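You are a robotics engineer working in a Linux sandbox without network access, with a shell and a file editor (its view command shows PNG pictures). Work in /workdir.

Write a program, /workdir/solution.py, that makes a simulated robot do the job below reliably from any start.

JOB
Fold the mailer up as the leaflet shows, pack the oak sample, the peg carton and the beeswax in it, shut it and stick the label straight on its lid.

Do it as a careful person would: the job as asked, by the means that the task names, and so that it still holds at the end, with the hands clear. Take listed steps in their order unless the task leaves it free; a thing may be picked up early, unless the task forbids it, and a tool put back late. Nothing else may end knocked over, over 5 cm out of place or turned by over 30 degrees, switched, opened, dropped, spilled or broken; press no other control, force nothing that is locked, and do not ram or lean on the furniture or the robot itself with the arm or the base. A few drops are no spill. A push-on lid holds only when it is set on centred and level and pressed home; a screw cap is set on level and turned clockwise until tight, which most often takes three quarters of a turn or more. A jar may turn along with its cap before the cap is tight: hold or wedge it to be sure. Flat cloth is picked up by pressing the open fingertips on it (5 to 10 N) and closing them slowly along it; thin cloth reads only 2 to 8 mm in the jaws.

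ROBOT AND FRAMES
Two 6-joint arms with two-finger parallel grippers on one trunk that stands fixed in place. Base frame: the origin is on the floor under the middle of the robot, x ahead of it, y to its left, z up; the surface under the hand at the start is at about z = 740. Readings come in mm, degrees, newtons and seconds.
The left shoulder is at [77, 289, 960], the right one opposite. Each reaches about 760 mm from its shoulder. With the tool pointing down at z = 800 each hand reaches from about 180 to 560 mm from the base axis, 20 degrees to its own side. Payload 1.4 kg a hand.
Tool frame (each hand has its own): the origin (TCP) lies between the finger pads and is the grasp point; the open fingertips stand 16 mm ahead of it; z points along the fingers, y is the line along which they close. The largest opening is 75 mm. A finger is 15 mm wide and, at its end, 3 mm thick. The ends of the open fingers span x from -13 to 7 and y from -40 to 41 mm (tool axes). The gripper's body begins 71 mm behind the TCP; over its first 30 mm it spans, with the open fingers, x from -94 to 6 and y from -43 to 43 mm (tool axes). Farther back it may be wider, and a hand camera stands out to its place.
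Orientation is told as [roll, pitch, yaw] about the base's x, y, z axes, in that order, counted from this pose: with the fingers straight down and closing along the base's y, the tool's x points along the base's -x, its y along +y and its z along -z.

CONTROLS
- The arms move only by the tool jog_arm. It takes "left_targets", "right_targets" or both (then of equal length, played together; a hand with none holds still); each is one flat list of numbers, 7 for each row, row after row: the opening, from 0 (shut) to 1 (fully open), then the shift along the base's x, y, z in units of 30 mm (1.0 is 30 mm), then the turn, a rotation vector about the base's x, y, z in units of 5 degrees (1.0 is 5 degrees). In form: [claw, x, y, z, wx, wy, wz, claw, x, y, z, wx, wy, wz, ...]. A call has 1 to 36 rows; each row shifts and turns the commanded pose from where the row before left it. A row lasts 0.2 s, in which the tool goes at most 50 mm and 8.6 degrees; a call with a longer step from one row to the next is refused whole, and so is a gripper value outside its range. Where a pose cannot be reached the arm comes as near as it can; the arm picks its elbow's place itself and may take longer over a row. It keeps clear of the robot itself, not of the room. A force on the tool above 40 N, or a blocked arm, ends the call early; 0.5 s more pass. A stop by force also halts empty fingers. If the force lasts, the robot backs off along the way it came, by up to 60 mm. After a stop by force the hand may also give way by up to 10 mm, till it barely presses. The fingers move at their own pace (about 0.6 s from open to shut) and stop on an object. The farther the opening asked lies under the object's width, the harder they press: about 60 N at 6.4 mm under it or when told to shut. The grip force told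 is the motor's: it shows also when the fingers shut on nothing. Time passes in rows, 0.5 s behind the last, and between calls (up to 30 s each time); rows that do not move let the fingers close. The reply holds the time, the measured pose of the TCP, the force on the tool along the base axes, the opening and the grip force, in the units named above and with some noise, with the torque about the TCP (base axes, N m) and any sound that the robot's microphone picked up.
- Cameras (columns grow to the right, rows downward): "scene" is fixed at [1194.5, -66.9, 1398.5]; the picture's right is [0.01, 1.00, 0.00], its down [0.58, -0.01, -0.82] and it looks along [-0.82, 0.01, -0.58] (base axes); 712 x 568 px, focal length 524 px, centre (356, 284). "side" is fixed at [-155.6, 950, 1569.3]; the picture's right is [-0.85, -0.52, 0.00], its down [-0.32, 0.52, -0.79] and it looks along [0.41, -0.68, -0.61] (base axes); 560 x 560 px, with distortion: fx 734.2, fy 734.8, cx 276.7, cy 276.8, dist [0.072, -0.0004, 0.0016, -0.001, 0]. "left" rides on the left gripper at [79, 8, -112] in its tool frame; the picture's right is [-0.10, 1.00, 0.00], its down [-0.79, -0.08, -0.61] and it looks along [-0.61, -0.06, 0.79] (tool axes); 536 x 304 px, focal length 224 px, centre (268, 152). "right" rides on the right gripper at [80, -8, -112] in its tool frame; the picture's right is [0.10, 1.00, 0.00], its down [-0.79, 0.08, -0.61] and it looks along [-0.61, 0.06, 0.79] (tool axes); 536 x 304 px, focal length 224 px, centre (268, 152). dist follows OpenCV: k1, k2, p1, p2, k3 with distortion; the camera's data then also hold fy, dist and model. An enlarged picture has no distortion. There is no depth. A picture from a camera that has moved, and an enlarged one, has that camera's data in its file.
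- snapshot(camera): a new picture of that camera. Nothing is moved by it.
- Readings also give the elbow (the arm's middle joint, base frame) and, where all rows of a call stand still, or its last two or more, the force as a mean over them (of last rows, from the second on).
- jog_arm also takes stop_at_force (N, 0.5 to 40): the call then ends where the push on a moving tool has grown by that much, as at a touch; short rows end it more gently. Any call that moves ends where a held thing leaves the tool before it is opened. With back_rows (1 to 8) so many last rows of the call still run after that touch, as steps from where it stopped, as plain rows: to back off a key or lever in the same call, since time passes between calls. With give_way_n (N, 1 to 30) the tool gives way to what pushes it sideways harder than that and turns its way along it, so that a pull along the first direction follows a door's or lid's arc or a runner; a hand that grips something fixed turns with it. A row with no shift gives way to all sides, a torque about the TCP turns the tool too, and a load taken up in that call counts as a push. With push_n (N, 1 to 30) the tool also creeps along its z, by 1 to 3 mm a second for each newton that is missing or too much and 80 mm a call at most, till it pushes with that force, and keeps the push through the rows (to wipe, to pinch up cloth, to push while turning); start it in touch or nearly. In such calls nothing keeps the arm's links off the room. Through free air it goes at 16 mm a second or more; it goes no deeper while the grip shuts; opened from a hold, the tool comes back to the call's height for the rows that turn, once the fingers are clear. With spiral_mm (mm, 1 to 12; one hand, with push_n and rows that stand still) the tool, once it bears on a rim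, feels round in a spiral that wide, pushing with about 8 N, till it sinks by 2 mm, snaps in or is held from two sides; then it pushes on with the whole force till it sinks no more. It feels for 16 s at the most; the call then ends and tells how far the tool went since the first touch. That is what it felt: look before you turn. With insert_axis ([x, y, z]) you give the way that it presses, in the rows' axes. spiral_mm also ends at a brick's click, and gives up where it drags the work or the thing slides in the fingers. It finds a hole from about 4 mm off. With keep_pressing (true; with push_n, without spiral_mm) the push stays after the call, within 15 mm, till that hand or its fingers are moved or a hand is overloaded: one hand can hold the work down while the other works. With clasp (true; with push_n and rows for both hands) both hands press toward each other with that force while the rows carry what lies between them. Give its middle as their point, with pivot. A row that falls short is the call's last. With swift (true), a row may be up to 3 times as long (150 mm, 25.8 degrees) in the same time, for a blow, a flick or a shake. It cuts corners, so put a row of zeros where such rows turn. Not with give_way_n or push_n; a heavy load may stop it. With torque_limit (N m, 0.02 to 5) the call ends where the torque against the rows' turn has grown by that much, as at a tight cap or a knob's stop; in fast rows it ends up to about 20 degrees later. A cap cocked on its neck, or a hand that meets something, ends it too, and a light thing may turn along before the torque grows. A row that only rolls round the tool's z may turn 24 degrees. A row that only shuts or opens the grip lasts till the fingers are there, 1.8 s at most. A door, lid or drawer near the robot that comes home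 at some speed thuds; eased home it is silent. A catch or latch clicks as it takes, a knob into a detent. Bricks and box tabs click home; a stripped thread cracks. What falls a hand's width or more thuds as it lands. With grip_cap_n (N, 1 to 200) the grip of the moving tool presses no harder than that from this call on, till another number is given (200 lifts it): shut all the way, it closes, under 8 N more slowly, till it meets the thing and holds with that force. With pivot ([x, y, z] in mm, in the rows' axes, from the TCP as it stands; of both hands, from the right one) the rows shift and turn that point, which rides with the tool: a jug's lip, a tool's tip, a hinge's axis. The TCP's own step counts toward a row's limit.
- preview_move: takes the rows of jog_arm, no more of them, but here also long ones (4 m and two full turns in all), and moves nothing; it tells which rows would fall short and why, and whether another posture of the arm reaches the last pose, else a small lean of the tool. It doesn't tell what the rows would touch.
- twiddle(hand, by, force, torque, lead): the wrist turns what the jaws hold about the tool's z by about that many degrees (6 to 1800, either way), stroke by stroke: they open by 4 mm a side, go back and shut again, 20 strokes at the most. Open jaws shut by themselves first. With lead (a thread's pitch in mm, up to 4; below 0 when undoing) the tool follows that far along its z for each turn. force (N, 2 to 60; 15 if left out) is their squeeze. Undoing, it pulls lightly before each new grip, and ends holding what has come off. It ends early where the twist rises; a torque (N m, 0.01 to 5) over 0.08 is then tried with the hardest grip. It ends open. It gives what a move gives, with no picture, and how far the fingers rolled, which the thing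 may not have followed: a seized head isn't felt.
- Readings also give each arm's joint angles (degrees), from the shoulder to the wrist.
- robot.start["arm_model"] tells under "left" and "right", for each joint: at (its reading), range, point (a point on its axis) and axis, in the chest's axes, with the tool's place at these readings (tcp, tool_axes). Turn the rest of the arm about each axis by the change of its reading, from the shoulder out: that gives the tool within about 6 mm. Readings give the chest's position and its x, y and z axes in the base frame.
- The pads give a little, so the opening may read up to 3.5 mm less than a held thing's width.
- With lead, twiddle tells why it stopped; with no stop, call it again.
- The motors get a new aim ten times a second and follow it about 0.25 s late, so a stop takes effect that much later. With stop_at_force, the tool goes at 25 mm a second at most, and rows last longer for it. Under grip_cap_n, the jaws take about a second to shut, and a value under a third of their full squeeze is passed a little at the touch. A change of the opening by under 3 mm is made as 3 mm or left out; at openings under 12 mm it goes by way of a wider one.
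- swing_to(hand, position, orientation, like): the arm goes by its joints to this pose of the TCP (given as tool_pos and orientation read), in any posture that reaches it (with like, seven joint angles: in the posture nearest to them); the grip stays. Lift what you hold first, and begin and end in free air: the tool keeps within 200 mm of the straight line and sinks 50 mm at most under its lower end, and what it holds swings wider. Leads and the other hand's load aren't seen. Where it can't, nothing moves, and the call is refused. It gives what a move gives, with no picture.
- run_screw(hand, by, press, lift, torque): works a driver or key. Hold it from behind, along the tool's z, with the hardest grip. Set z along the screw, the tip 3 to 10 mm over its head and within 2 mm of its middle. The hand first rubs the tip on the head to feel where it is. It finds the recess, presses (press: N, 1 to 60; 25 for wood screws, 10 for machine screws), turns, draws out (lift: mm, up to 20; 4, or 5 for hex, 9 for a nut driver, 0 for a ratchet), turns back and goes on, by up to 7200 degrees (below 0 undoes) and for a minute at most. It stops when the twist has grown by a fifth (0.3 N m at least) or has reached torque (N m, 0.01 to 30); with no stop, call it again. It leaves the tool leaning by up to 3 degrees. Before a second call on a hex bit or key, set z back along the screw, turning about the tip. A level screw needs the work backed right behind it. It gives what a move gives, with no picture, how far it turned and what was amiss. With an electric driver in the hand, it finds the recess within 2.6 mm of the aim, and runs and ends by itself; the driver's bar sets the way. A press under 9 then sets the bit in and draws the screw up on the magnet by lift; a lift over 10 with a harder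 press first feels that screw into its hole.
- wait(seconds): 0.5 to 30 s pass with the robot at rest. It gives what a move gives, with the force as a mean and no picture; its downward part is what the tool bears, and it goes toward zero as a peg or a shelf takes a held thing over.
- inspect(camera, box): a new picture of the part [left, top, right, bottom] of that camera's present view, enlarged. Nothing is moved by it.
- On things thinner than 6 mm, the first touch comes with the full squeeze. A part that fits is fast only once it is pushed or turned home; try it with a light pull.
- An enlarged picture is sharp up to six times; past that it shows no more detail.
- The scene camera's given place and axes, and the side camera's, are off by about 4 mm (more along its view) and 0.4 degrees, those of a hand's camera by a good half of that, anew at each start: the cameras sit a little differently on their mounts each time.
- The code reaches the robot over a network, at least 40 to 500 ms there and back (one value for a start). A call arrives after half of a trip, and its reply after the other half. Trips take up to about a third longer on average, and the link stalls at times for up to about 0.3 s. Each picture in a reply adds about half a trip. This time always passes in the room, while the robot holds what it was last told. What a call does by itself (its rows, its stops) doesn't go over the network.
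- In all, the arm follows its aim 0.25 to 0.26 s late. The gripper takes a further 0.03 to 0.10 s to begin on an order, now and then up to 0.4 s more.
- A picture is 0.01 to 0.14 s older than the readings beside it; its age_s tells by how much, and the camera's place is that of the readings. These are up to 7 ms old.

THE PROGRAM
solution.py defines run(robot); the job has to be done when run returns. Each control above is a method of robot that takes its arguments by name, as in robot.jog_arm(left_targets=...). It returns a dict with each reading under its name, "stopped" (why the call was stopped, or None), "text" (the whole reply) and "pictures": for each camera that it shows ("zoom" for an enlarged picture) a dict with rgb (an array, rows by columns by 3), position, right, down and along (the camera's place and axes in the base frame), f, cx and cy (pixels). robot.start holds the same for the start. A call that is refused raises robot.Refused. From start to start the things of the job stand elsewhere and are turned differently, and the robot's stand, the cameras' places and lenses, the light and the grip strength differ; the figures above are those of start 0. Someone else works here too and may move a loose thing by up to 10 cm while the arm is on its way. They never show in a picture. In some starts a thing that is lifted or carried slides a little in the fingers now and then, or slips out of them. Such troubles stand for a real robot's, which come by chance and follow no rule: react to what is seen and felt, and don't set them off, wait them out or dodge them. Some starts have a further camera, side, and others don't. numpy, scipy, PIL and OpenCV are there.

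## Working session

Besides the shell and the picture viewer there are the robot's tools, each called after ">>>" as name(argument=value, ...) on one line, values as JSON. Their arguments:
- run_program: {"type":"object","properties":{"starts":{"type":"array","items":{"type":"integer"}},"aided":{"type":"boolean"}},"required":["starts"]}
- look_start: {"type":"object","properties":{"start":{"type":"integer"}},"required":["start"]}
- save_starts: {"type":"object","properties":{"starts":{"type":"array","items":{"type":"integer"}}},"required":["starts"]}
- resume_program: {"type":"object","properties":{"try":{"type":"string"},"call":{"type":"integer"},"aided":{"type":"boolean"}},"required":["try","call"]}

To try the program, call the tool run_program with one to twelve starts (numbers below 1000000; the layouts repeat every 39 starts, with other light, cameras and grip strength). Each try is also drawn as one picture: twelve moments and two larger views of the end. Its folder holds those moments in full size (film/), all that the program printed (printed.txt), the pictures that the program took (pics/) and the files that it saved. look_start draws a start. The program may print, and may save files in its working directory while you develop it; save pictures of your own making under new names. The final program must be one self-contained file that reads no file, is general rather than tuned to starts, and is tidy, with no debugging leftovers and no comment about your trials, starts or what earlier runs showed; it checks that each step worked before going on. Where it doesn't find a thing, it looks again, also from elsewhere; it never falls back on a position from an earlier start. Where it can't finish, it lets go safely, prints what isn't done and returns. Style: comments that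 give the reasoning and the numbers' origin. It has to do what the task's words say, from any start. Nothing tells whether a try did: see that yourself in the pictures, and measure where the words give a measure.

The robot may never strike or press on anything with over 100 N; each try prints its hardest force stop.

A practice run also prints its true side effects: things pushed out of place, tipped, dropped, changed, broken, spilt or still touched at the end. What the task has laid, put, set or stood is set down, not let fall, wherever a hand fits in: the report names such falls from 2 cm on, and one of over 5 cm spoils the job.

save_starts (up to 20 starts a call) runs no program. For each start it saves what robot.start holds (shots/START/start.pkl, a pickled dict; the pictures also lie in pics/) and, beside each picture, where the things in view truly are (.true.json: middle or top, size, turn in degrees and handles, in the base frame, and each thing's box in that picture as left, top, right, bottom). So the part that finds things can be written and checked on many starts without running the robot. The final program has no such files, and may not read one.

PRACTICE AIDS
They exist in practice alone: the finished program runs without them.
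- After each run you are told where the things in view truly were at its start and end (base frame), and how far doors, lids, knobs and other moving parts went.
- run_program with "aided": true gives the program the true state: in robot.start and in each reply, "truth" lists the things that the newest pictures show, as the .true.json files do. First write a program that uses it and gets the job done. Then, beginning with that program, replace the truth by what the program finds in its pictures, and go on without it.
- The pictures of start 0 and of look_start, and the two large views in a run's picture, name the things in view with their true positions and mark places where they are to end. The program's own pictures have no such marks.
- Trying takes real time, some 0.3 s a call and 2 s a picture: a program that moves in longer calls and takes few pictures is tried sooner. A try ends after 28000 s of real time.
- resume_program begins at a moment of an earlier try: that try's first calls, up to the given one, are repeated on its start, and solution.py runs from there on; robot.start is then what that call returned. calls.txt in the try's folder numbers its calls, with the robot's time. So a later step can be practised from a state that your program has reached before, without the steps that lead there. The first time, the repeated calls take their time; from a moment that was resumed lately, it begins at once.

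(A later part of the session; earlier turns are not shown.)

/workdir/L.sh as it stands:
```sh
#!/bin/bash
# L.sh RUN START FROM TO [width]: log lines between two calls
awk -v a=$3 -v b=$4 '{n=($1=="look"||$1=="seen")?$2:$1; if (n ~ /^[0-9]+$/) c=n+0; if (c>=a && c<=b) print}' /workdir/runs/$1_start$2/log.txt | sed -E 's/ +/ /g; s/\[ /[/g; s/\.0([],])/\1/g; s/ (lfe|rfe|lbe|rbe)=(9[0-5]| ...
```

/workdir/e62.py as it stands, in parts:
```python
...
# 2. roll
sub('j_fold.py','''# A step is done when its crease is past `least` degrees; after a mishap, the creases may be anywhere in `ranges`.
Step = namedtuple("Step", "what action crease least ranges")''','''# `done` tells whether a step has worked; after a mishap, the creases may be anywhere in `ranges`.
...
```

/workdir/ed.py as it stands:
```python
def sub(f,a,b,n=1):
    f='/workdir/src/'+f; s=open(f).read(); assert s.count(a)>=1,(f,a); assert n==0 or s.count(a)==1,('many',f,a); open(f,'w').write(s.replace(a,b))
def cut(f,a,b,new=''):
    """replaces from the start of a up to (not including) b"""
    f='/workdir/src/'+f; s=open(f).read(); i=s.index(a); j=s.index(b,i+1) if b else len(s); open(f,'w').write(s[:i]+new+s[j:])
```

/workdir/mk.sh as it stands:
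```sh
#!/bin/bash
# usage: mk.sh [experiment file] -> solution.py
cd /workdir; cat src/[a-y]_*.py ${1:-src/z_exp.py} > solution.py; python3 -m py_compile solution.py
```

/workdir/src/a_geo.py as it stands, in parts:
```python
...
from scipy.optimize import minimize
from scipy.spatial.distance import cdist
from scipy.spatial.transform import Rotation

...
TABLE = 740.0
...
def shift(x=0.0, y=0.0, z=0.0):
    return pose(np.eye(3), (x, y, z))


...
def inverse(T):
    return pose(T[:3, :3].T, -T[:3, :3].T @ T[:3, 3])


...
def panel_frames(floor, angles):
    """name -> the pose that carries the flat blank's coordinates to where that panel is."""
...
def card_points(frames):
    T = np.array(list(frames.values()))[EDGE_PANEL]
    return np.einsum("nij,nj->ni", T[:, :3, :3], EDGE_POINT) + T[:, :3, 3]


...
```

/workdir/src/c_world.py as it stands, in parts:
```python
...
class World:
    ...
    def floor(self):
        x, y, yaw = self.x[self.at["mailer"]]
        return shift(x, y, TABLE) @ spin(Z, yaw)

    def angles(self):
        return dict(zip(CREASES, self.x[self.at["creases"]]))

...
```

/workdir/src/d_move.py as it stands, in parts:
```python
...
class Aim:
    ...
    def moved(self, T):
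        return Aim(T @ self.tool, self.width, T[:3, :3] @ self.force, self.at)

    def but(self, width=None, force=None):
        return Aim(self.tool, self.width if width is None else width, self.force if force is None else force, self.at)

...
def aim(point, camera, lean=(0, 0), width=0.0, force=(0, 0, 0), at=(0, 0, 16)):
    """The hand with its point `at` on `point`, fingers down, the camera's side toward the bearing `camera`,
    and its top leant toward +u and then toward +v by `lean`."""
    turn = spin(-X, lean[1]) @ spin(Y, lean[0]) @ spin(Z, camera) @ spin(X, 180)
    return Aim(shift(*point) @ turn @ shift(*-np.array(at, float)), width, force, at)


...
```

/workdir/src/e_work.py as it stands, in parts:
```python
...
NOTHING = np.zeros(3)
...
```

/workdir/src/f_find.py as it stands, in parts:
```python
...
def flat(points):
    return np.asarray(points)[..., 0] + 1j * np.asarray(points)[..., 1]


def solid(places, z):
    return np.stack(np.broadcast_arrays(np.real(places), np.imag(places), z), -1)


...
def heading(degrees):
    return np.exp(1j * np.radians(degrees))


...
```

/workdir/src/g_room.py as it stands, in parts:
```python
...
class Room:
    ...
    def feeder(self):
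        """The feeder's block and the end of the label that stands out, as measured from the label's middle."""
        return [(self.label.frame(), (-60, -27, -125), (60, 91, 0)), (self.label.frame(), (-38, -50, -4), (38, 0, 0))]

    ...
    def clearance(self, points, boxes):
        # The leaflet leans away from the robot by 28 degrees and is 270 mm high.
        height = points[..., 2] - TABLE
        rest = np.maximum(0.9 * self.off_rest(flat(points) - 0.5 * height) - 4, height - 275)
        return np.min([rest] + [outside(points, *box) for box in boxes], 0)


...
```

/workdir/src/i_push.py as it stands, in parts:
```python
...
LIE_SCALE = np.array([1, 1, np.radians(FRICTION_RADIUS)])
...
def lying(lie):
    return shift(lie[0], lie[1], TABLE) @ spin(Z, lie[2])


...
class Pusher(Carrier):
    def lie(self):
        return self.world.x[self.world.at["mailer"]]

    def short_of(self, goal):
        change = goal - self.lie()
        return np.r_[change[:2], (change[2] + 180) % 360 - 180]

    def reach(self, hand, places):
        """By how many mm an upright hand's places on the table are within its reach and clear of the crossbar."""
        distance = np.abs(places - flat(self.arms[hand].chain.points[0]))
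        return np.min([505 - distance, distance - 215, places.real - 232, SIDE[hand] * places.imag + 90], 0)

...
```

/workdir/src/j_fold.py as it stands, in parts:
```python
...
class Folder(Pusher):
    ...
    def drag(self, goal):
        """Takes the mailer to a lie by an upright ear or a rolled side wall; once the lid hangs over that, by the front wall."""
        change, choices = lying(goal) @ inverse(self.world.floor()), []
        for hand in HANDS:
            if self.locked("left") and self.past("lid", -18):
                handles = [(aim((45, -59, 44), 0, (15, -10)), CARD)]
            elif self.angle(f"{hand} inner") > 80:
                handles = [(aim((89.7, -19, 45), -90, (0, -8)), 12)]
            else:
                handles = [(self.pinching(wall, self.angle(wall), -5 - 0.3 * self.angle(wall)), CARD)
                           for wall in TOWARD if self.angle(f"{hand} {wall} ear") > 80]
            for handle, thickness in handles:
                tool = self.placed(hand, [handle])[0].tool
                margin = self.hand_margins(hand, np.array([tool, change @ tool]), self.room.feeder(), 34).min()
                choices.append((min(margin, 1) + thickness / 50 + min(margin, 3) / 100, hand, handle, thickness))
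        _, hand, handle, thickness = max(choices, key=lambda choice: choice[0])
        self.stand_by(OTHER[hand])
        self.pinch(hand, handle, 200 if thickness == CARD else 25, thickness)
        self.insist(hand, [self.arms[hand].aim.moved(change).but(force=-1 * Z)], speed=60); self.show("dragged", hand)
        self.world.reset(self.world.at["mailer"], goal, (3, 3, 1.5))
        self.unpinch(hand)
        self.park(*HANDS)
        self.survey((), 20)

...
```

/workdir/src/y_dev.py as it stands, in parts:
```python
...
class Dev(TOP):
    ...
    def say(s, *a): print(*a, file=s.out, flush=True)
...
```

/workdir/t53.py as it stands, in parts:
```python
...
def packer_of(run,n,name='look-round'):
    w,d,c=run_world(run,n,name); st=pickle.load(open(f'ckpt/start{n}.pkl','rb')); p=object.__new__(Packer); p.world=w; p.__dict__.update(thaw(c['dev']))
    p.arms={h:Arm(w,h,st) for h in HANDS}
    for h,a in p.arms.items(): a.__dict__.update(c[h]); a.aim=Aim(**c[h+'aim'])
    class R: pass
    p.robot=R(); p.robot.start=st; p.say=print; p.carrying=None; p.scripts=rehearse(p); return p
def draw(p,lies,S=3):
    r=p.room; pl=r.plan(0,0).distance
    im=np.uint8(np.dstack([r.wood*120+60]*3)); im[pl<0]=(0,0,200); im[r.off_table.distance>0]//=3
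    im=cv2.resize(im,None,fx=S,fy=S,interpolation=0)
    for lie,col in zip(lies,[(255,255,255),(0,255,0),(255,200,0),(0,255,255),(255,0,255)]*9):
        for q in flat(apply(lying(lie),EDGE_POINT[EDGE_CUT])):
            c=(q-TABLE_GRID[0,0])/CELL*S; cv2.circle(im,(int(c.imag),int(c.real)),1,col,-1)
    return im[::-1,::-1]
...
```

View /workdir/runs/070_start120/film.png

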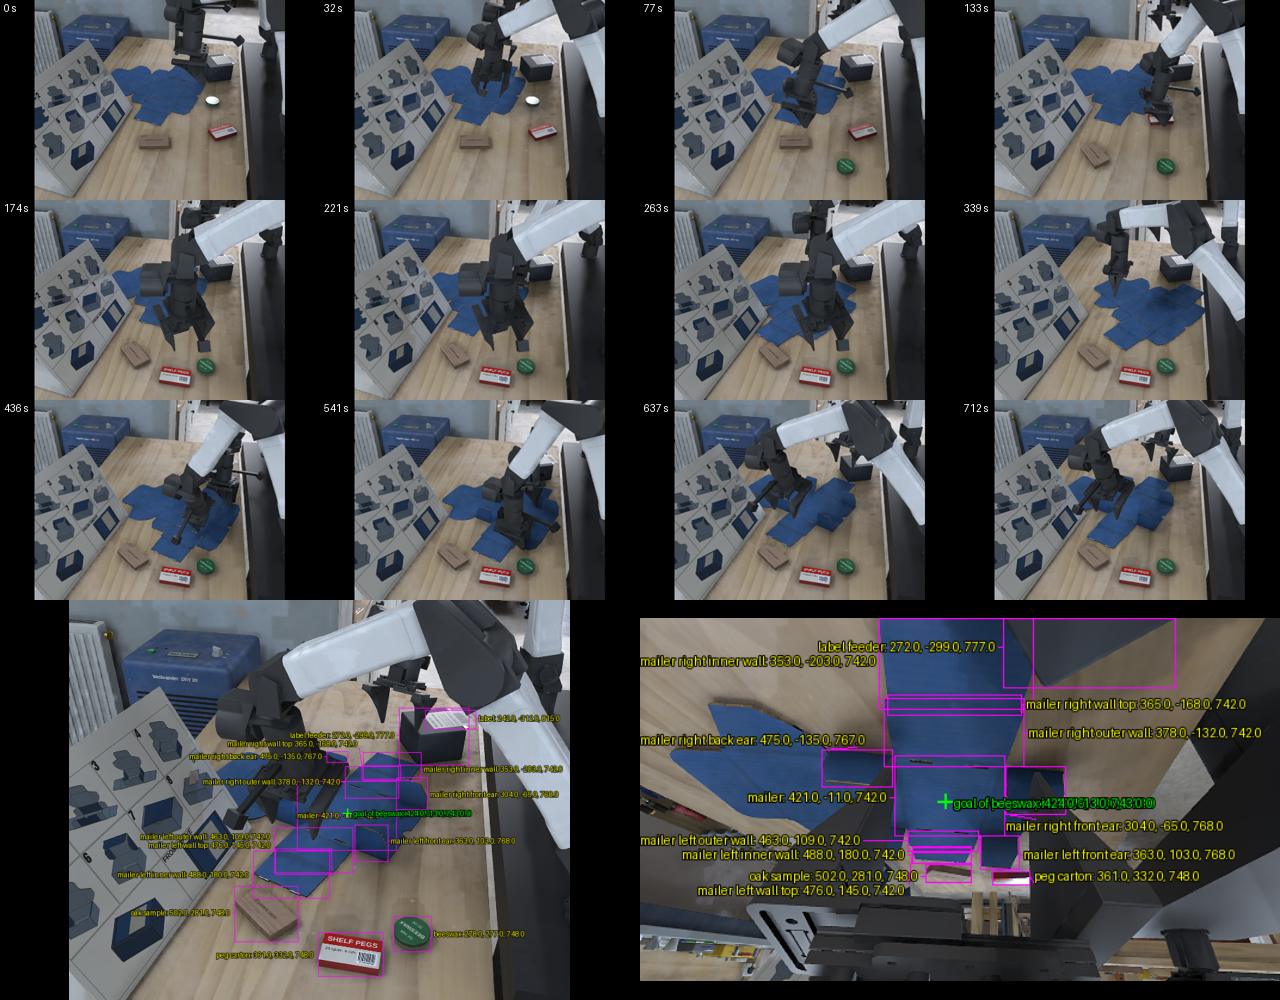

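View /workdir/tmp/m.png

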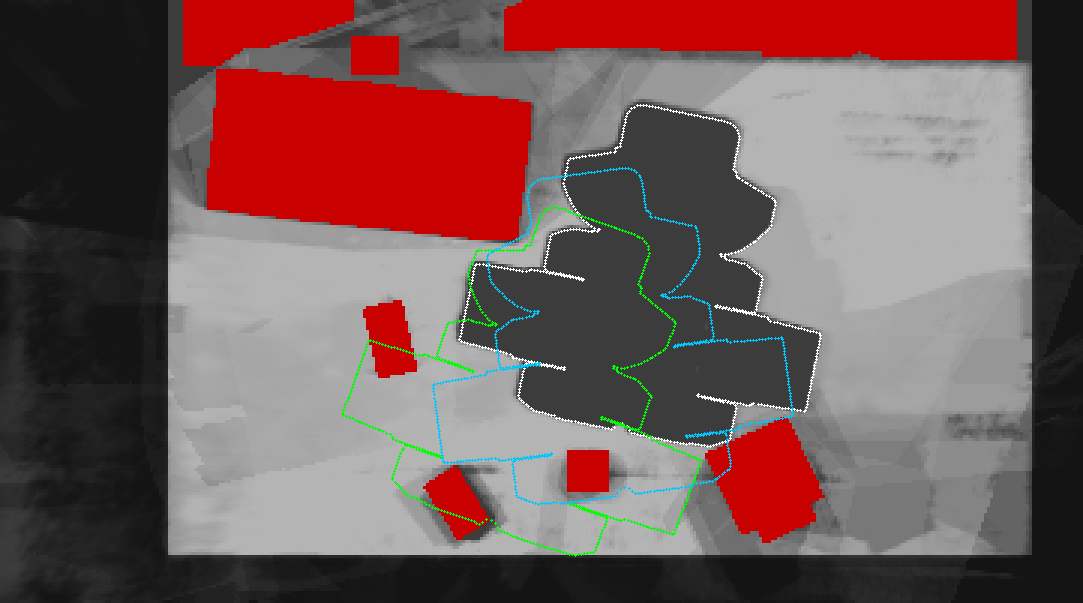

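```bash
cd /workdir; cat src/g_room.py
```

```text
# ---------------------------------------------------------------- room for the arms

def strung(*corners):
    """Points about 12 mm apart along a line through the corners."""
    corners = np.array(corners, float)
    return np.vstack([np.linspace(a, b, int(np.linalg.norm(b - a) / 12) + 2)[:-1] for a, b in zip(corners, corners[1:])])


def box_edges(xs, ys, zs):
    return np.vstack([strung(*[(xs[i], ys[j], z) for i, j in ((0, 0), (0, 1), (1, 1), (1, 0), (0, 0))]) for z in zs])


def thinned(points, cell):
    return np.unique(np.round(points / cell), axis=0, return_index=True)[1]


# The hand's edges in tool axes, from the task's figures and the pictures; a finger's y counts from its pad.
FINGER = strung((7, 0, -62), (7, 0, 16), (7, 4, 16), (7, 8, -10), (7, 28, -62), (-60, 28, -62), (-98, 10, -62), (-98, 0, -45),
                (-56, 0, -27), (-33, 0, -10), (-8.5, 0, 16), (-8.5, 4, 16), (-15, 8, -10), (-60, 28, -62))
PALM = np.vstack([box_edges((-94, 6), (-43, 43), (-62, -101)), box_edges((64, 96), (-22, 22), (-98, -130)),
                  strung((6, 0, -105), (64, 0, -105))])
# Balls that fill the wrist (2), its motor (4) and the forearm (7).
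ARM_RADII = np.array([33] * 2 + [37] * 4 + [40] * 7)


def hand_points(tools, widths):
    """Points on the hand for each of its poses, and how far behind the fingertips each is."""
    finger = FINGER + np.multiply.outer(np.broadcast_to(widths, len(tools)), Y / 2)[:, None]
    points = np.hstack([finger, finger * (1, -1, 1), np.broadcast_to(PALM, (len(tools), *PALM.shape))])
    return points @ tools[:, :3, :3].transpose(0, 2, 1) + tools[:, None, :3, 3], 16 - points[0, :, 2]


def postures(hand, tools):
    """Joint angles and the arm's balls for many poses at once. The lengths are those of robot.start["arm_model"]:
    shoulder, upper arm and forearm work in one upright plane, which also holds the wrist's middle."""
    def dot(a, b):
        return (a * b).sum(-1)

    def normal(a):
        return a / np.linalg.norm(a, axis=-1, keepdims=True)

    def angle(y, x):
        return np.degrees(np.arctan2(y, x))

    s, fingers = SIDE[hand], tools[:, :3, 2]
    shoulder, wrist = np.array([60, 300 * s, 960]), tools[:, :3, :3] @ (-44, 0, -166) + tools[:, :3, 3]
    out = normal((wrist - shoulder) * (1, 1, 0))
    across = np.cross(Z, out)
    link = normal(fingers - dot(fingers, across)[:, None] * across)
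    motor, knuckle = np.cross(across, link), wrist - 74 * link
    r, z = dot(knuckle - shoulder, out) - 20, knuckle[:, 2] - shoulder[2]
    stretch = (r ** 2 + z ** 2 - 264 ** 2 - 252 ** 2) / (2 * 264 * 252)
    bend = np.degrees(np.arccos(np.clip(stretch, -1, 1)))
    upper = angle(r, z) - angle(252 * sin(bend), 264 + 252 * cos(bend))
    q = np.c_[-s * angle(out[:, 1], out[:, 0]), upper, bend + 13.8 - 600 * np.maximum(stretch - 1, 0),
              (angle(dot(link, out), link[:, 2]) - upper - bend + 166.2) % 360 - 180,
              np.degrees(np.arccos(-s * dot(fingers, across))),
              -s * angle(dot(np.cross(motor, tools[:, :3, 0]), fingers), dot(motor, tools[:, :3, 0]))]
    elbow = shoulder + out * (20 + 264 * sin(upper))[:, None] + Z * 264 * cos(upper)[:, None]
    balls = [wrist + 35 * fingers, wrist] + [wrist + motor * d for d in (-68, -35, 35, 68)]
    return q, np.stack(balls + [knuckle + (elbow - knuckle) * share for share in np.linspace(0, 1, 7)], 1)


def outside(points, frame, low, high):
    """How far points are from a box; below 0 within it."""
    local = apply(inverse(frame), points)
    beyond = np.maximum(low - local, local - high)
    return np.linalg.norm(np.maximum(beyond, 0), axis=-1) + np.minimum(beyond.max(-1), 0)


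def off_body(points):
    """How far points are from the robot's crossbar and shoulders, less the 12 mm that it keeps the (open) hand off them."""
    shoulders = np.maximum(np.hypot(points[..., 0] - 60, np.abs(points[..., 1]) - 300) - 72, points[..., 2] - 1005)
    return np.minimum(outside(points, np.eye(4), (-60, -430, 700), (162, 430, 853)), shoulders)


def arms_apart(left, right):
    """The least distance between the arms, each given as poses and widths."""
    parts = []
    for hand, (tools, widths) in zip(HANDS, (left, right)):
        points = hand_points(tools, widths)[0][:, ::4]
        parts.append(np.hstack([points, postures(hand, tools)[1]]))
    radii = np.r_[np.full(points.shape[1], 5), ARM_RADII]
    return np.array([(cdist(*pair) - radii[:, None] - radii).min() for pair in zip(*parts)])


def cells(places):
    """The indices of places on the table's grid."""
    cell = (places - TABLE_GRID[0, 0]) / CELL + 0.5 + 0.5j
    return tuple(np.clip(part, 0, n - 1).astype(int) for part, n in zip((cell.real, cell.imag), TABLE_GRID.shape))


class Plan:
    """Signed distances on the table's grid from an area; above 0 outside of it."""

    def __init__(self, area):
        inner, outer = (cv2.distanceTransform(np.uint8(part), cv2.DIST_L2, 5) for part in (area, ~area))
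        self.distance = CELL * np.clip(outer - inner, -999, 999)

    def __call__(self, places):
        return self.distance[cells(places)]


class Room:
    """What the arms and the card have to keep clear of."""

    def __init__(self, views, floor):
        self.wood = mosaic(views, looks_like_table, TABLE_GRID, TABLE + 1, 0)[0]
        self.blank = Plan(owner_at(apply(inverse(floor), solid(TABLE_GRID, TABLE))) > 0)(TABLE_GRID) < 14

        # The table stands square to the robot and is 1152 mm wide in the pictures. Some views take the floor for wood,
        # but far fewer than the table, and things on it hide only part of each strip.
        strips, width = np.percentile(np.maximum(self.wood, self.blank)[50:175], 80, 0), 1152 // CELL
        right = np.argmax(np.convolve(strips, np.ones(width), "valid"))
        top = slice(right, right + width)
        shares = [np.percentile(np.r_[row[~covered], 1], 65) for row, covered in zip(self.wood[80::-1, top], self.blank[80::-1, top])]
        near = 81 - np.argmax(np.cumsum(np.array(shares) - 0.55))
        table = np.zeros(TABLE_GRID.shape, bool)
        table[near:, top] = True
        self.off_table = Plan(table)
        self.goods, self.label = the_goods(), the_label()

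    def turn_label_to_feeder(self):
        """The label's outline is the same both ways round; beyond its far end the feeder hides the table."""
        beyond = grid(62j, 45, 24, 4) * heading(self.label.yaw)
        ends = [np.maximum(self.wood, self.blank)[cells(self.label.place + s * beyond)].mean() for s in (1, -1)]
        self.label.yaw = (self.label.yaw + 180 * np.argmin(ends) + 180) % 360 - 180

    def map_the_rest(self):
        """What else stands on the table counts as tall. A place is bare if a quarter of the views sees wood there,
        for the others may look at something before it."""
        rest = (self.off_table(TABLE_GRID) < -20) & (self.wood < 0.25) & ~self.blank
        for frame, low, high in self.feeder() + self.boxes(self.goods):
            rest &= outside(solid(TABLE_GRID, TABLE + 1), frame, low, high) > 28
        self.off_rest = Plan(cv2.morphologyEx(np.uint8(rest), cv2.MORPH_OPEN, np.ones((13, 13))) > 0)

    def free_for(self, thing):
        """Where on the table's grid a thing may be: on the table, and not where another one is, unless it was put on that."""
        free = self.off_table(TABLE_GRID) < -10
        for other in self.goods + [self.label]:
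            if other is not thing and other.place is not None and (thing.place is None or abs(thing.place - other.place) > 45):
                free &= other.beyond(TABLE_GRID, other.place, other.yaw) > 15
        return free

    def plan(self, low, tall):
        """Distances from the goods less `low`, or from the taller things less `tall`, whichever is smaller."""
        def near(boxes, z):
            return Plan(np.min([outside(solid(TABLE_GRID, TABLE + z), *box) for box in boxes], 0) < 1).distance

        plan = Plan(self.blank)
        plan.distance = np.minimum(near(self.boxes(self.goods), 8) - low,
                                   np.minimum(near(self.feeder(), 73), self.off_rest.distance) - tall)
        return plan

    def feeder(self):
        """The feeder's block and the end of the label that stands out, as measured from the label's middle."""
        return [(self.label.frame(), (-60, -27, -125), (60, 91, 0)), (self.label.frame(), (-38, -50, -4), (38, 0, 0))]

    def boxes(self, goods):
        return [(good.frame(), good.size * (-0.5, -0.5, -3), good.size * (0.5, 0.5, 1)) for good in goods]

    def clearance(self, points, boxes):
        # The leaflet leans away from the robot by 28 degrees and is 270 mm high.
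        height = points[..., 2] - TABLE
        rest = np.maximum(0.9 * self.off_rest(flat(points) - 0.5 * height) - 4, height - 275)
        return np.min([rest] + [outside(points, *box) for box in boxes], 0)


def arm_margins(world, room, hand, tools):
    """For each pose, how well the joints stay in range and the arm keeps clear; 1 is enough, 0 is at the limit."""
    q, balls = postures(hand, tools)
    low, high = (world.chains[hand].limits + world.x[world.at[hand, "joints"], None]).T
    return np.array([np.minimum(q - low, high - q).min(1) / 8 + 0.2,
                     (room.clearance(balls, room.feeder()) - ARM_RADII).min(1) / 15,
                     (off_body(balls) - ARM_RADII).min(1) / 25 + 0.5])


# ---------------------------------------------------------------- looking round

# x, y, z, the camera's bearing and the lean, for the left hand; the right one mirrors them.
LOOKOUTS = ((310, 400, 920, 180, (-3, 0)), (380, 480, 900, 105, (0, 0)), (440, 270, 900, 160, (-12, 0)),
            (300, 170, 920, 180, (-3, 0)), (420, 200, 890, 55, (0, 0)))
MORE_LOOKOUTS = ((330, 300, 910, 130, (0, 0)), (400, 400, 900, 180, (-10, 0)), (330, 480, 900, 150, (0, 0)))


class Finder(Worker):
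    def stand_by(self, *hands):
        """Takes hands up and out to their own sides, the farther if the mailer lies that way."""
        for hand in hands:
            aside = self.overhead(hand, 330, 330 + np.clip(SIDE[hand] * self.world.floor()[1, 3], 0, 150), 880, 120, (0, 15))
            if np.abs(between(self.arms[hand].aim.tool, aside.tool)).max() > 1:
                self.travel(hand, aside, 105)

    def overhead(self, hand, x, y, z, camera, lean):
        return aim((x, y * SIDE[hand], z), camera * SIDE[hand], (lean[0], lean[1] * SIDE[hand]), OPEN)

    def look_from(self, spot, hands=HANDS):
        self.go(**{hand: [self.overhead(hand, *spot)] for hand in hands})
        return [self.view(hand) for hand in hands]

    def toned(self, views):
        for view in views:
            self.world.place(view)
            view.tones = np.float16(tones(view))
        return views

    def learn_from(self, views):
        """Fits the cameras to the flat blank one by one, and undoes what doesn't fit. At first a wrist may be off by
        7 degrees, which is farther than edges are sought; then the silhouette has to be matched first."""
        world = self.world
        for view in sorted(views, key=lambda view: view.name in HANDS):
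            before = world.x.copy(), world.P.copy()
            tries = [(FITS, *before)]
            for joints in [[]] + [world.at[hand, "joints"][3:] for hand in HANDS if hand == view.name]:
                world.x, world.P = before[0].copy(), before[1].copy()
                world.search([view], [([k], world.x[k] + np.linspace(-9, 9, 13)[:, None]) for k in joints])
                good, sought = world.fit([view], WIDE_REACHES)
                tries.append((good / max(sought, 60), world.x, world.P))
                if tries[-1][0] > 0.6:
                    break
            _, world.x, world.P = max(tries, key=lambda tried: tried[0]); self.say('learnt', view.name, [round(t[0], 2) for t in tries[1:]], sought)

    def find_blank(self, views):
        share, *lie = seek_blank(views)
        self.world.reset(self.world.at["mailer"], lie, (25, 25, 8))
        self.learn_from(views)
        return share

    def explore(self):
        """Finds the blank, learns on it how the arms and cameras err, and then maps the table."""
        world, views = self.world, [self.view(name, picture) for name, picture in self.robot.start["pictures"].items()]
        share = self.find_blank(views); self.say('blank', share)
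        for spot in LOOKOUTS:
            new = self.look_from(spot) + [self.view(name) for name in self.fixed if spot is LOOKOUTS[0]]
            views += new
            if share < 0.2:
                share = self.find_blank(new)
            else:
                self.learn_from(new)
        self.require(share >= 0.2, "the blank was not found")
        x, y = np.clip(world.floor()[:2, 3], (330, -70), (430, 50))
        for u, v, z, camera, lean in ((130, -30, 110, 130, (-12, 25)), (130, 20, 110, 90, (0, 5)), (120, 0, 100, 90, (-5, 22))):
            self.go(**{hand: [self.overhead(hand, x + v, u + y * SIDE[hand], TABLE + z, camera, lean)] for hand in HANDS})
            views += [self.view(hand) for hand in HANDS]
            self.learn_from(views[-2:])
        room = self.room = Room(self.toned(views), world.floor())
        for thing in room.goods[::-1] + [room.label]:
            if not self.spot(thing, views):
                self.search_for(thing)
        room.turn_label_to_feeder()
        room.map_the_rest()

    def spot(self, thing, views, near=None):
        """Notes where the views show a thing, within `near` mm of its last place or anywhere; tells whether they do."""
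        away = np.abs(TABLE_GRID - thing.place) / near if near else 0
        score, place, yaw = thing.seek(views, self.room.free_for(thing) * (away < 1) * (1 - 0.25 * away ** 2)); self.seen(thing, score, place, yaw)
        if score > thing.least:
            thing.place, thing.yaw = place, thing.yaw + (yaw - thing.yaw + 90) % 180 - 90
        return score > thing.least

    def search_for(self, thing):
        self.stand_by(*HANDS)
        views = self.toned([self.view(name) for name in self.fixed])
        for spots in (MORE_LOOKOUTS, LOOKOUTS[:4]):
            for spot in spots:
                views += self.toned(self.look_from(spot))
            if self.spot(thing, views):
                return
        raise Hindered(f"the {thing.name} was not found")
```

```bash
cd /workdir; cat > e1_.py <<'EOF'
from ed import *
sub('a_geo.py', 'from scipy.spatial.distance import cdist\n', 'from scipy.sparse.csgraph import dijkstra\nfrom scipy.spatial import KDTree\nfrom scipy.spatial.distance import cdist\n')
sub('i_push.py', '''    def reach(self, hand, places):''', '''    def clear_way(self, goal):
        """The lies on the shortest way to a goal; it counts the longer, the nearer than 14 mm the card comes to anything."""
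        change = self.short_of(goal)
        axes = [np.arange(min(end, 0) // step - n, max(end, 0) // step + n + 1) * step for end, step, n in zip(change, (12, 12, 3), (8, 5, 6))]
        lies = self.lie() + np.r_[[NOTHING, change], np.stack(np.meshgrid(*axes), -1).reshape(-1, 3) + 0.01]
        card = card_points(panel_frames(shift(z=TABLE), self.world.angles()))[::4]
        places = flat(lies)[:, None] + heading(lies[:, 2:]) * flat(card)
        boxes = self.room.feeder() + self.room.boxes(self.room.goods)
        clear = self.room.clearance(np.stack([places.real, places.imag, card[:, 2] + 0 * places.real], -1), boxes).min(1)
        toll = 1 + (np.maximum(14 - clear, 0) / 3) ** 2
        tree = KDTree(lies * LIE_SCALE)
        links = tree.sparse_distance_matrix(tree, 27, output_type="coo_matrix")
        links.data *= toll[links.row] + toll[links.col]
        following, way = dijkstra(links, indices=1, return_predecessors=True)[1], [0]
        while way[-1] != 1:
            way.append(following[way[-1]])
        self.say('way', np.round(clear[way]))
        return lies[way[1:]]

    def reach(self, hand, places):''')
sub('j_fold.py', 'change, choices = lying(goal) @ inverse(self.world.floor()), []', 'changes, choices = [lying(lie) @ inverse(self.world.floor()) for lie in self.clear_way(goal)], []')
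sub('j_fold.py', 'np.array([tool, change @ tool])', 'np.array([np.eye(4), *changes]) @ tool')
sub('j_fold.py', '[self.arms[hand].aim.moved(change).but(force=-1 * Z)], speed=60)', '[self.arms[hand].aim.moved(change).but(force=-1 * Z) for change in changes], speed=60)')
EOF
python3 e1_.py; rm e1_.py; grep -n "^def flat" -A12 src/f_find.py
cat > t77.py <<'EOF'
from t53 import *
np.set_printoptions(precision=0,suppress=True,linewidth=200)
p=packer_of('070',120,'fold-the-left-front-ear'); t=time.time()
way=p.clear_way(p.lies['box']); print(time.time()-t,p.lie(),way)
cv2.imwrite('tmp/m.png',draw(p,[p.lie(),*way[2::3]]))
for n in (117,119,122):
    p=packer_of('070',n,'roll-the-left-side'); print(p.lie(),p.clear_way(p.lies['lid']).tolist()[::2])
EOF
export OMP_NUM_THREADS=1; python3 t77.py | cut -c1-250
```

```text
9:def flat(points):
10-    return np.asarray(points)[..., 0] + 1j * np.asarray(points)[..., 1]
11-
12-
13-def solid(places, z):
14-    return np.stack(np.broadcast_arrays(np.real(places), np.imag(places), z), -1)
15-
16-
17-def bearing(z):
18-    return np.degrees(np.angle(z))
19-
20-
21-def heading(degrees):
way [ 7. 15. 14. 19. 14. 18. 15.  7.  6.  3.  3. -0. -0.  3.  7.  9. 13. 13. 13.  6. -1. -3.  0.  1. -0.]
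2.2847752571105957 [ 322.   30. -110.] [[ 310.   30. -110.]
 [ 310.   18. -116.]
 [ 322.    6. -122.]
 [ 346.    6. -125.]
 [ 370.    6. -128.]
 [ 382.    6. -128.]
 [ 394.    6. -125.]
 [ 406.   -6. -122.]
 [ 418.   -6. -122.]
 [ 430.  -18. -119.]
 [ 442.  -30. -116.]
 [ 454.  -42. -113.]
 [ 454.  -54. -110.]
 [ 454.  -78. -107.]
 [ 454.  -90. -104.]
 [ 454. -102. -101.]
 [ 442. -114.  -98.]
 [ 430. -126.  -95.]
 [ 418. -126.  -92.]
 [ 394. -126.  -89.]
 [ 382. -126.  -86.]
 [ 370. -114.  -80.]
 [ 370. -102.  -80.]
 [ 370.  -93.  -82.]]
way [129. 148. 147. 136. 126. 115. 115.]
[ 342. -125.  -87.] [[342.25506486328214, -100.52878715469411, -89.86585291622806], [366.25506486328214, -52.528787154694115, -89.86585291622806], [390.25506486328214, -4.528787154694115, -89.86585291622806]]
way [143. 145.]
[385.  -2. -84.] [[389.9605894828172, 4.72828388830524, -90.0697837755987]]
way [123. 104.  87.  87.  89.  83.]
[ 363.   94. -105.] [[362.8291548893845, 69.69860635436797, -101.6447796420466], [374.8291548893845, 33.69860635436796, -95.6447796420466], [389.9047247533226, 4.841082178636853, -89.91489363422386]]
```

```bash
cd /workdir; cat > e1_.py <<'EOF'
from ed import *
sub('i_push.py', '''        places = flat(lies)[:, None] + heading(lies[:, 2:]) * flat(card)
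        boxes = self.room.feeder() + self.room.boxes(self.room.goods)
        clear = self.room.clearance(np.stack([places.real, places.imag, card[:, 2] + 0 * places.real], -1), boxes).min(1)
''', '''        points = solid(flat(lies)[:, None] + heading(lies[:, 2:]) * flat(card), card[:, 2])
        clear = self.room.clearance(points, self.room.feeder() + self.room.boxes(self.room.goods)).min(1)
''')
EOF
python3 e1_.py; rm e1_.py; ./mk.sh
```

```text
(no output)
```

>>> resume_program(try="070_start120", call=324, aided=true)

```text
start 120: the program ran to its end; ended at 1526 s after 514 calls; force stops 1, the hardest at 40 N; side effects: none; picture: runs/073_start120/film.png
truly, at the start (base frame, mm): mailer middle [456.0, -129.0, 741.0], turned -101.0 degrees; oak sample middle [451.0, 205.0, 748.0], turned 13.0 degrees; mailer inside top [460.0, -130.0, 743.0], turned -101.0 degrees; peg carton middle [233.0, 109.0, 748.0], turned -146.0 degrees; beeswax middle [276.0, -62.0, 748.0], turned -104.0 degrees; label middle [242.0, -312.0, 815.0], turned -65.0 degrees; mailer right front ear middle [343.0, -225.0, 741.0], turned to -0.0 degrees (shut 90.0, open 0.0); label feeder middle [272.0, -298.0, 777.0], turned -65.0 degrees; mailer front wall middle [365.0, -111.0, 741.0], turned to 0.0 degrees (shut 90.0, open 0.0); mailer right outer wall middle [431.0, -255.0, 741.0], turned to -0.0 degrees (shut 90.0, open 0.0); mailer left front ear middle [388.0, 3.0, 741.0], turned to -0.0 degrees (shut 90.0, open 0.0); mailer right wall top middle [424.0, -292.0, 741.0], turned to 0.0 degrees (shut 90.0, open 0.0); mailer right inner wall middle [417.0, -328.0, 741.0], turned to 0.0 degrees (shut 90.0, open 0.0); mailer left inner wall middle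 [496.0, 70.0, 741.0], turned to 0.0 degrees (shut 90.0, open 0.0); mailer left wall top middle [488.0, 34.0, 741.0], turned to 0.0 degrees (shut 90.0, open 0.0); mailer left outer wall middle [481.0, -4.0, 741.0], turned to -0.0 degrees (shut 90.0, open 0.0)
truly, at the end (base frame, mm): mailer middle [394.0, 8.0, 741.0], turned -89.0 degrees; oak sample middle [387.0, 10.0, 751.0], turned -89.0 degrees; peg carton middle [387.0, 7.0, 767.0], turned 92.0 degrees; beeswax middle [387.0, 14.0, 783.0], turned -25.0 degrees; label middle [242.0, -312.0, 815.0], turned -65.0 degrees; mailer left wall top middle [393.0, 98.0, 810.0], turned to 93.0 degrees (shut 90.0, open 0.0); mailer right wall top middle [395.0, -83.0, 811.0], turned to 79.1 degrees (shut 90.0, open 0.0); mailer left outer wall middle [393.0, 101.0, 776.0], turned to 89.6 degrees (shut 90.0, open 0.0); mailer right outer wall middle [395.0, -86.0, 776.0], turned to 89.7 degrees (shut 90.0, open 0.0); mailer left inner wall middle [393.0, 94.0, 776.0], turned to 86.4 degrees (shut 90.0, open 0.0); mailer right inner wall middle [395.0, -79.0, 778.0], turned to 100.2 degrees (shut 90.0, open 0.0); mailer left lid wing middle [393.0, 88.0, 785.0], turned to 94.6 degrees (shut 90.0, open 0.0); mailer right lid wing middle [395.0, -73.0, 784.0], turned to 93.2 degrees (shut 90.0, open 0.0); label feeder middle [271.0, -298.0, 777.0], turned -65.0 degrees; mailer lid middle [394.0, 8.0, 810.0], turned to 89.3 degrees (shut 90.0, open 0.0); mailer tuck flap middle [337.0, 7.0, 779.0], turned to 90.4 degrees (shut 90.0, open 0.0)
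truly, parts that move: mailer right front ear turns from 90 (shut) to 0 (open) degrees: -0 at the start, -0 to 172 on the way, 90.5 at the end; mailer front wall turns from 90 (shut) to 0 (open) degrees: 0 at the start, -0.9 to 92.3 on the way, 89.3 at the end; mailer right outer wall turns from 90 (shut) to 0 (open) degrees: -0 at the start, -3.5 to 90.4 on the way, 89.7 at the end; mailer left front ear turns from 90 (shut) to 0 (open) degrees: -0 at the start, -0 to 172 on the way, 89.5 at the end; mailer right wall top turns from 90 (shut) to 0 (open) degrees: 0 at the start, -0.7 to 89.3 on the way, 79.1 at the end; mailer right inner wall turns from 90 (shut) to 0 (open) degrees: 0 at the start, -0.4 to 105.7 on the way, 100.2 at the end; mailer left inner wall turns from 90 (shut) to 0 (open) degrees: 0 at the start, -0.8 to 109.3 on the way, 86.4 at the end; mailer left wall top turns from 90 (shut) to 0 (open) degrees: 0 at the start, -1.2 to 97.5 on the way, 93 at the end
```

```bash
cd /workdir; grep -E "==|TROUBLE|FAIL|NOT DONE|stopped|^way|END" runs/073_start120/log.txt | cut -c1-170; n=$(grep "shut the lid done" runs/073_start120/log.txt | grep -o "call [0-9]*" | cut -c6-); ./L.sh 073 120 $n 1900 200 | head -30; cat src/l_label.py
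```

```text
way [ 7. 15. 14. 19. 14. 18. 15.  7.  6.  3.  3. -0. -0.  3.  7.  9. 13. 13. 13.  6. -1. -3.  0.  1. -0.]
== crease the right flap done at call 360 t=644
== crease the left flap done at call 382 t=690
== crease the front wall done at call 419 t=759
   497 ['stopped in row 5 (left hand): the force on the tool passed its limit at 40 N (the readings are from after the stop); the commanded pose is now the measured one',
== raise the walls and roll the right side done at call 519 t=934
way [27. 36.]
== roll the left side done at call 566 t=1020
way [ 35.  44.  71.  98. 118. 118.]
== bring the box done at call 579 t=1049
== pack the oak sample done at call 599 t=1084
   612 ['stopped in row 6 (left hand): the held thing left the tool; the commanded pose is now the measured one', ('stops so far', '1, the hardest at 40 N'), ('stopped in
TROUBLE pack the peg carton stopped in row 6 (left hand): the held thing left the tool; the commanded pose is now the measured one
== pack the peg carton done at call 657 t=1174
== pack the beeswax done at call 681 t=1212
== raise the lid done at call 698 t=1248
== fold the right wing done at call 719 t=1287
== fold the left wing done at call 751 t=1348
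== crease the tuck flap done at call 762 t=1367
== shut the lid done at call 785 t=1414
TROUBLE take the label the label cannot be reached
TROUBLE take the label the label cannot be reached
TROUBLE take the label the label cannot be reached
TROUBLE take the label the label cannot be reached
FAILED stick the label could not take the label
END 838 1524.6 cpu 44 wall 1579 MB 805
== shut the lid done at call 785 t=1414
 look 788 259/552 [389.8 7.6 -90.1] fr=92 ba=88 li=89 tu=90 ro=90 rt=90 ri=90 rw=92 lo=90 lt=90 li=90 lw=95 | M=394,8,741,-89,0 rwt=79 lwt=93 row=90 low=90 riw=100 rlw=93 liw=86 llw=95 li=89 tf=90
 seen 793 label 0.83 238-309j 115 err -4.5 2.7 -0.2 z=815 tilt=0
label plan (np.float64(1.651690534320003), np.float64(-37.5), 1, np.int64(66), np.int64(40), 0)
TROUBLE take the label the label cannot be reached
 look 799 208/452 [389.7 6.7 -89.7] fr=92 ba=88 li=89 tu=90 ro=90 rt=90 ri=90 rw=92 lo=90 lt=90 li=90 lw=95 | M=394,8,741,-89,0 lwt=93 rwt=79 low=90 row=90 liw=86 riw=100 llw=95 rlw=93 li=89 tf=90
 look 801 206/452 [389.7 7.1 -89.7] fr=92 ba=88 li=89 tu=90 ro=90 rt=90 ri=90 rw=92 lo=90 lt=90 li=90 lw=95 | M=394,8,741,-89,0 lwt=93 rwt=79 low=90 row=90 liw=86 riw=100 llw=95 rlw=93 li=89 tf=90
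 seen 806 label 0.83 237-309j 115 err -4.6 2.8 -0.3 z=815 tilt=0
label plan (np.float64(1.5642069206988223), np.float64(-37.5), 1, np.int64(66), np.int64(40), 0)
TROUBLE take the label the label cannot be reached
 look 812 247/519 [389.6 7. -89.6] fr=92 ba=88 li=89 tu=90 ro=90 rt=90 ri=90 rw=92 lo=90 lt=90 li=90 lw=96 | M=394,8,741,-89,0 lwt=93 rwt=79 low=90 row=90 liw=86 riw=100 llw=95 rlw=93 li=89 tf=90
 look 814 241/509 [389.6 6.9 -89.6] fr=92 ba=88 li=89 tu=90 ro=90 rt=90 ri=90 rw=92 lo=90 lt=90 li=90 lw=96 | M=394,8,741,-89,0 lwt=93 rwt=79 low=90 row=90 liw=86 riw=100 llw=95 rlw=93 li=89 tf=90
 seen 819 label 0.84 237-309j 115 err -4.7 2.5 -0.4 z=815 tilt=0
label plan (np.float64(1.5512753714365304), np.float64(-37.5), 1, np.int64(66), np.int64(40), 0)
TROUBLE take the label the label cannot be reached
 look 825 250/572 [389.8 7.2 -89.8] fr=92 ba=88 li=89 tu=90 ro=90 rt=90 ri=90 rw=92 lo=90 lt=90 li=90 lw=96 | M=394,8,741,-89,0 lwt=93 rwt=79 low=90 row=90 liw=86 llw=95 riw=100 rlw=93 li=89 tf=90
 look 827 242/571 [389.7 7. -89.8] fr=92 ba=88 li=89 tu=90 ro=90 rt=90 ri=90 rw=92 lo=90 lt=90 li=90 lw=96 | M=394,8,741,-89,0 lwt=93 rwt=79 low=90 row=90 liw=86 llw=95 riw=100 rlw=93 li=89 tf=90
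 seen 832 label 0.84 237-310j 115 err -4.9 2.4 -0.4 z=815 tilt=0
label plan (np.float64(1.597216986496686), np.float64(-37.5), 1, np.int64(66), np.int64(40), 0)
TROUBLE take the label the label cannot be reached
 look 838 244/553 [389.6 6.9 -89.8] fr=92 ba=88 li=90 tu=90 ro=90 rt=90 ri=90 rw=92 lo=90 lt=90 li=90 lw=96 | M=394,8,741,-89,0 lwt=93 rwt=79 low=90 row=90 liw=86 riw=100 llw=95 rlw=93 li=89 tf=90
FAILED stick the label could not take the label
END 838 1524.6 cpu 44 wall 1579 MB 805


# ---------------------------------------------------------------- the label

# Where the leaflet shows the label, in the mailer's frame.
LABEL_SPOT = shift(20.5, 0, 72)
# The label hangs 87 mm from the grip, and has to pass over the feeder and the box.
LABEL_WAY = 175
LID_HOLDS = [aim((89, 27, 73), -59, (22, 8)), aim((89, 20, 73), -75, (28, 14)), aim((88, 0, 73), -90, (25, 8))]


def label_jaws(slant, side, tilt, free, width=0.0):
    """The jaws round the label's near end, in its frame. They come in `slant` degrees off its length, with either
    `side` up, and the label is bent up by `tilt` about a line `free` mm from the grip."""
    grip, fingers = np.array([-22 * sin(slant), -37, 0]), np.array([sin(slant), cos(slant), 0])
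    level = pose(np.c_[np.cross(side * Z, fingers), side * Z, fingers], grip) @ shift(z=-12)
    return Aim(spin(-X, tilt, grip + free * Y) @ level, width)


def under_edge(slant, side, tilt, raised, behind=0.0):
    """The lower pad on the label's edge while that is bent up by `raised` degrees, 29 mm from the feeder's rim.
    The upper fingertip stays 13 mm over the label."""
    width = np.interp(raised, (0, tilt), (min((17 * sin(tilt) + 13) / cos(tilt), OPEN), 16))
    edge = 29 * np.array([0, cos(tilt) - cos(raised), sin(raised) - sin(tilt)])
    return label_jaws(slant, side, tilt, 16, width).moved(shift(*edge + (width / 2 - behind) * np.array([0, sin(tilt), cos(tilt)])))


def laying(slant, side, tilt, turn, free, width=0.0, back=0.0):
    return label_jaws(slant, side, tilt, free, width).moved(LABEL_SPOT @ spin(Z, turn) @ shift(y=-back))


def leaving(*plan):
    return [laying(*plan, 14, 14, back) for back in (0, 36)]


class Labeller(Shutter):
    """The feeder stands on the right, so the right hand takes the label."""

    def plan_label(self):
        """The grip's slant and side, the tilts at the feeder and on the lid, and the label's turn on the lid."""
        feeder, box = self.room.feeder()[:1], [(self.world.floor(), (-95, -61, 0), (95, 61, 60))]
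        slants, sides, tilts = np.arange(-75, 76, 7.5), (1, -1), np.array([30, 40, 45, 50, 55, 60, 66])

        def costs(frame, boxes, poses):
            aims = [[one.moved(frame) for one in poses(slant, side, tilt)] for slant in slants for side in sides for tilt in tilts]
            margins = []
            for stage in [*zip(*aims), [raised_to(way[-1], TABLE + LABEL_WAY) for way in aims]]:
                tools, widths = np.array([one.tool for one in stage]), np.array([one.width for one in stage])
                margins += [self.hand_margins("right", tools, boxes, widths), (hand_points(tools, widths)[0][..., 2].min(1) - TABLE) / 12]
            return shortfall(np.min(margins, 0)).reshape(-1, len(tilts))

        take = 0.004 * np.abs(tilts - 57) + costs(self.room.label.frame(), feeder, lambda *grip: [
            under_edge(*grip, 0, 7), under_edge(*grip, 0, 7).drawn_back(35), label_jaws(*grip, 16), label_jaws(*grip, 90)])
        plans = []
        for turn in (0, 180):
            lay = 0.006 * np.abs(tilts - 45) + costs(self.world.floor(), feeder + box, lambda *grip: [*leaving(*grip, turn), laying(*grip, turn, 87)])
            for k, (slant, side) in enumerate((slant, side) for slant in slants for side in sides):
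                gap = self.best_hold(leaving(slant, side, tilts[lay[k].argmin()], turn))[1]
                plans.append((take[k].min() + lay[k].min() + shortfall(gap / 30) + 0.002 * abs(slant) + turn / 1000,
                              slant, side, tilts[take[k].argmin()], tilts[lay[k].argmin()], turn))
        self.say('label plan', min(plans))
        self.require(min(plans)[0] < 1.5, "the label cannot be reached")
        return min(plans)[1:]

    def look_at_label(self):
        """Looks down on the label's place with the right hand; tells whether the label is there."""
        label = self.room.label
        overs = [aim(solid(label.place, TABLE + 140), camera, solid(lean * heading(camera), 0), OPEN)
                 for lean in (0, -12, 12) for camera in range(0, 360, 15)]
        margins = self.hand_margins("right", np.array([over.tool for over in overs]), self.room.feeder())
        self.travel("right", overs[np.argmax(np.minimum(margins, 2))], 120)
        return self.spot(label, self.toned([self.steady_view("right")]), 130)

    def squeeze(self):
        """Shuts the right hand as hard as it can, and returns the motor's force."""
        return self.push(rest=5, grip_cap_n=200, right=[self.arms["right"].aim.but(0)])["right_grip_force"]

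    def take_label(self):
        """Bends the label's free end up with the lower pad, pinches it and peels the label off."""
        self.park(*HANDS)
        self.survey()
        self.stand_by("left")
        empty = self.squeeze()
        if not self.look_at_label():
            self.search_for(self.room.label)
            self.require(self.look_at_label(), "the label does not show on the feeder")
        slant, side, tilt, *on_lid = self.plan_label()
        frame, self.label_plan = self.room.label.frame(), (slant, side, *on_lid)
        around = under_edge(slant, side, tilt, 0, 7).moved(frame)
        self.travel("right", around.drawn_back(35), 130, within=2)
        self.go(right=[around], within=1.5, speed=60)
        self.push(30, 1, right=[under_edge(slant, side, tilt, raised).moved(frame) for raised in steps(0, tilt, 12)])
        self.push(50, 4, grip_cap_n=200, right=[label_jaws(slant, side, tilt, 16).moved(frame)]); self.show("label pinched", "right")
        peeled = label_jaws(slant, side, tilt, 90).moved(frame)
        self.push(50, 1, right=[peeled, raised_to(peeled, TABLE + LABEL_WAY)]); self.show("label peeled", "right"); self.say('empty', empty)
        # The label reads only 0 to 0.4 mm, but the motor presses a third harder on it than on nothing.
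        self.require(self.squeeze() > 1.18 * empty or self.arms["right"].width > 0.15, "the label is not in the jaws")

    def best_hold(self, clear_of):
        """The way for the left hand to hold the shut box that keeps farthest from the right hand's aims, and that gap."""
        def gap(hold):
            both = self.placed("left", [hold] * len(clear_of)), self.placed("right", clear_of)
            return arms_apart(*[(np.array([one.tool for one in aims]), np.array([one.width for one in aims])) for aims in both]).min()

        return max(((hold, gap(hold)) for hold in LID_HOLDS), key=lambda pair: pair[1])

    def hold_lid(self, *clear_of):
        on = self.best_hold(clear_of)[0]
        self.travel("left", self.placed("left", [on.moved(shift(25, 0, 40))])[0], 105)
        self.move("left", on.moved(shift(z=7)), within=2)
        self.press("left", on, on.but(force=(-3, 0, -16)), rest=1); self.show("holds", "left")

    def lay_label(self):
        """Rolls the label on from its far end. The lower pad sticks to the glue, and is drawn out from under the tail."""
        plan = self.label_plan
        (over,) = self.placed("right", [laying(*plan, 87)])
        self.travel("right", raised_to(over, TABLE + LABEL_WAY), LABEL_WAY, speed=110)
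        with suppress(Hindered):
            self.survey((), 3, ("left", *self.fixed))
        self.move("right", laying(*plan, 87).moved(shift(z=14)), within=1.5, speed=90); self.show("label over", "right")
        # Once the glue has touched, drawing the hand back would take the box along.
        for free in (80, 14):
            with suppress(Hindered):
                self.press("right", laying(*plan, free), speed=40, rest=1); self.show("label laid", "right")
        opened, drawn = leaving(*plan)
        self.hold_lid(opened, drawn)
        self.press("right", opened, rest=3)
        self.press("right", drawn, speed=40, rest=1); self.show("label left", "right")
        self.move("right", drawn.moved(shift(z=35)))
        self.let_go("left")

    def wipe_label(self):
        """Strokes across the label with the shut fingertips, which are 15 mm wide, from its far end to its tail."""
        lanes = np.linspace(43, -43, 7) * cos(self.label_plan[-1])
        path = [touch(apply(LABEL_SPOT, (side * 32 * (-1) ** k, lane, 0)), -Z, -90, (20, 0), 0, (side * (-1) ** k, 0, -4))
                for k, lane in enumerate(lanes) for side in (-1, 1)]
        above = [end.but(force=NOTHING).moved(shift(z=8)) for end in (path[0], path[-1])]
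        self.stand_by("left")
        self.travel("right", self.placed("right", above)[0], 105, within=2)
        self.hold_lid(*path)
        self.press("right", *path, above[1], speed=70); self.show("wiped", "right")
        self.park("right")
        self.let_go("left")

    def check_label(self):
        label = self.room.label
        self.survey()
        spot = self.world.floor() @ LABEL_SPOT
        label.place, label.yaw, label.base = flat(spot[:3, 3]), bearing(flat(spot[:3, 0])), 70
        self.require(self.spot(label, self.toned([self.view(hand) for hand in HANDS]), 50), "the label is not on the lid")
        self.require(abs(label.yaw - bearing(flat(spot[:3, 0]))) < 6, "the label is crooked")
```

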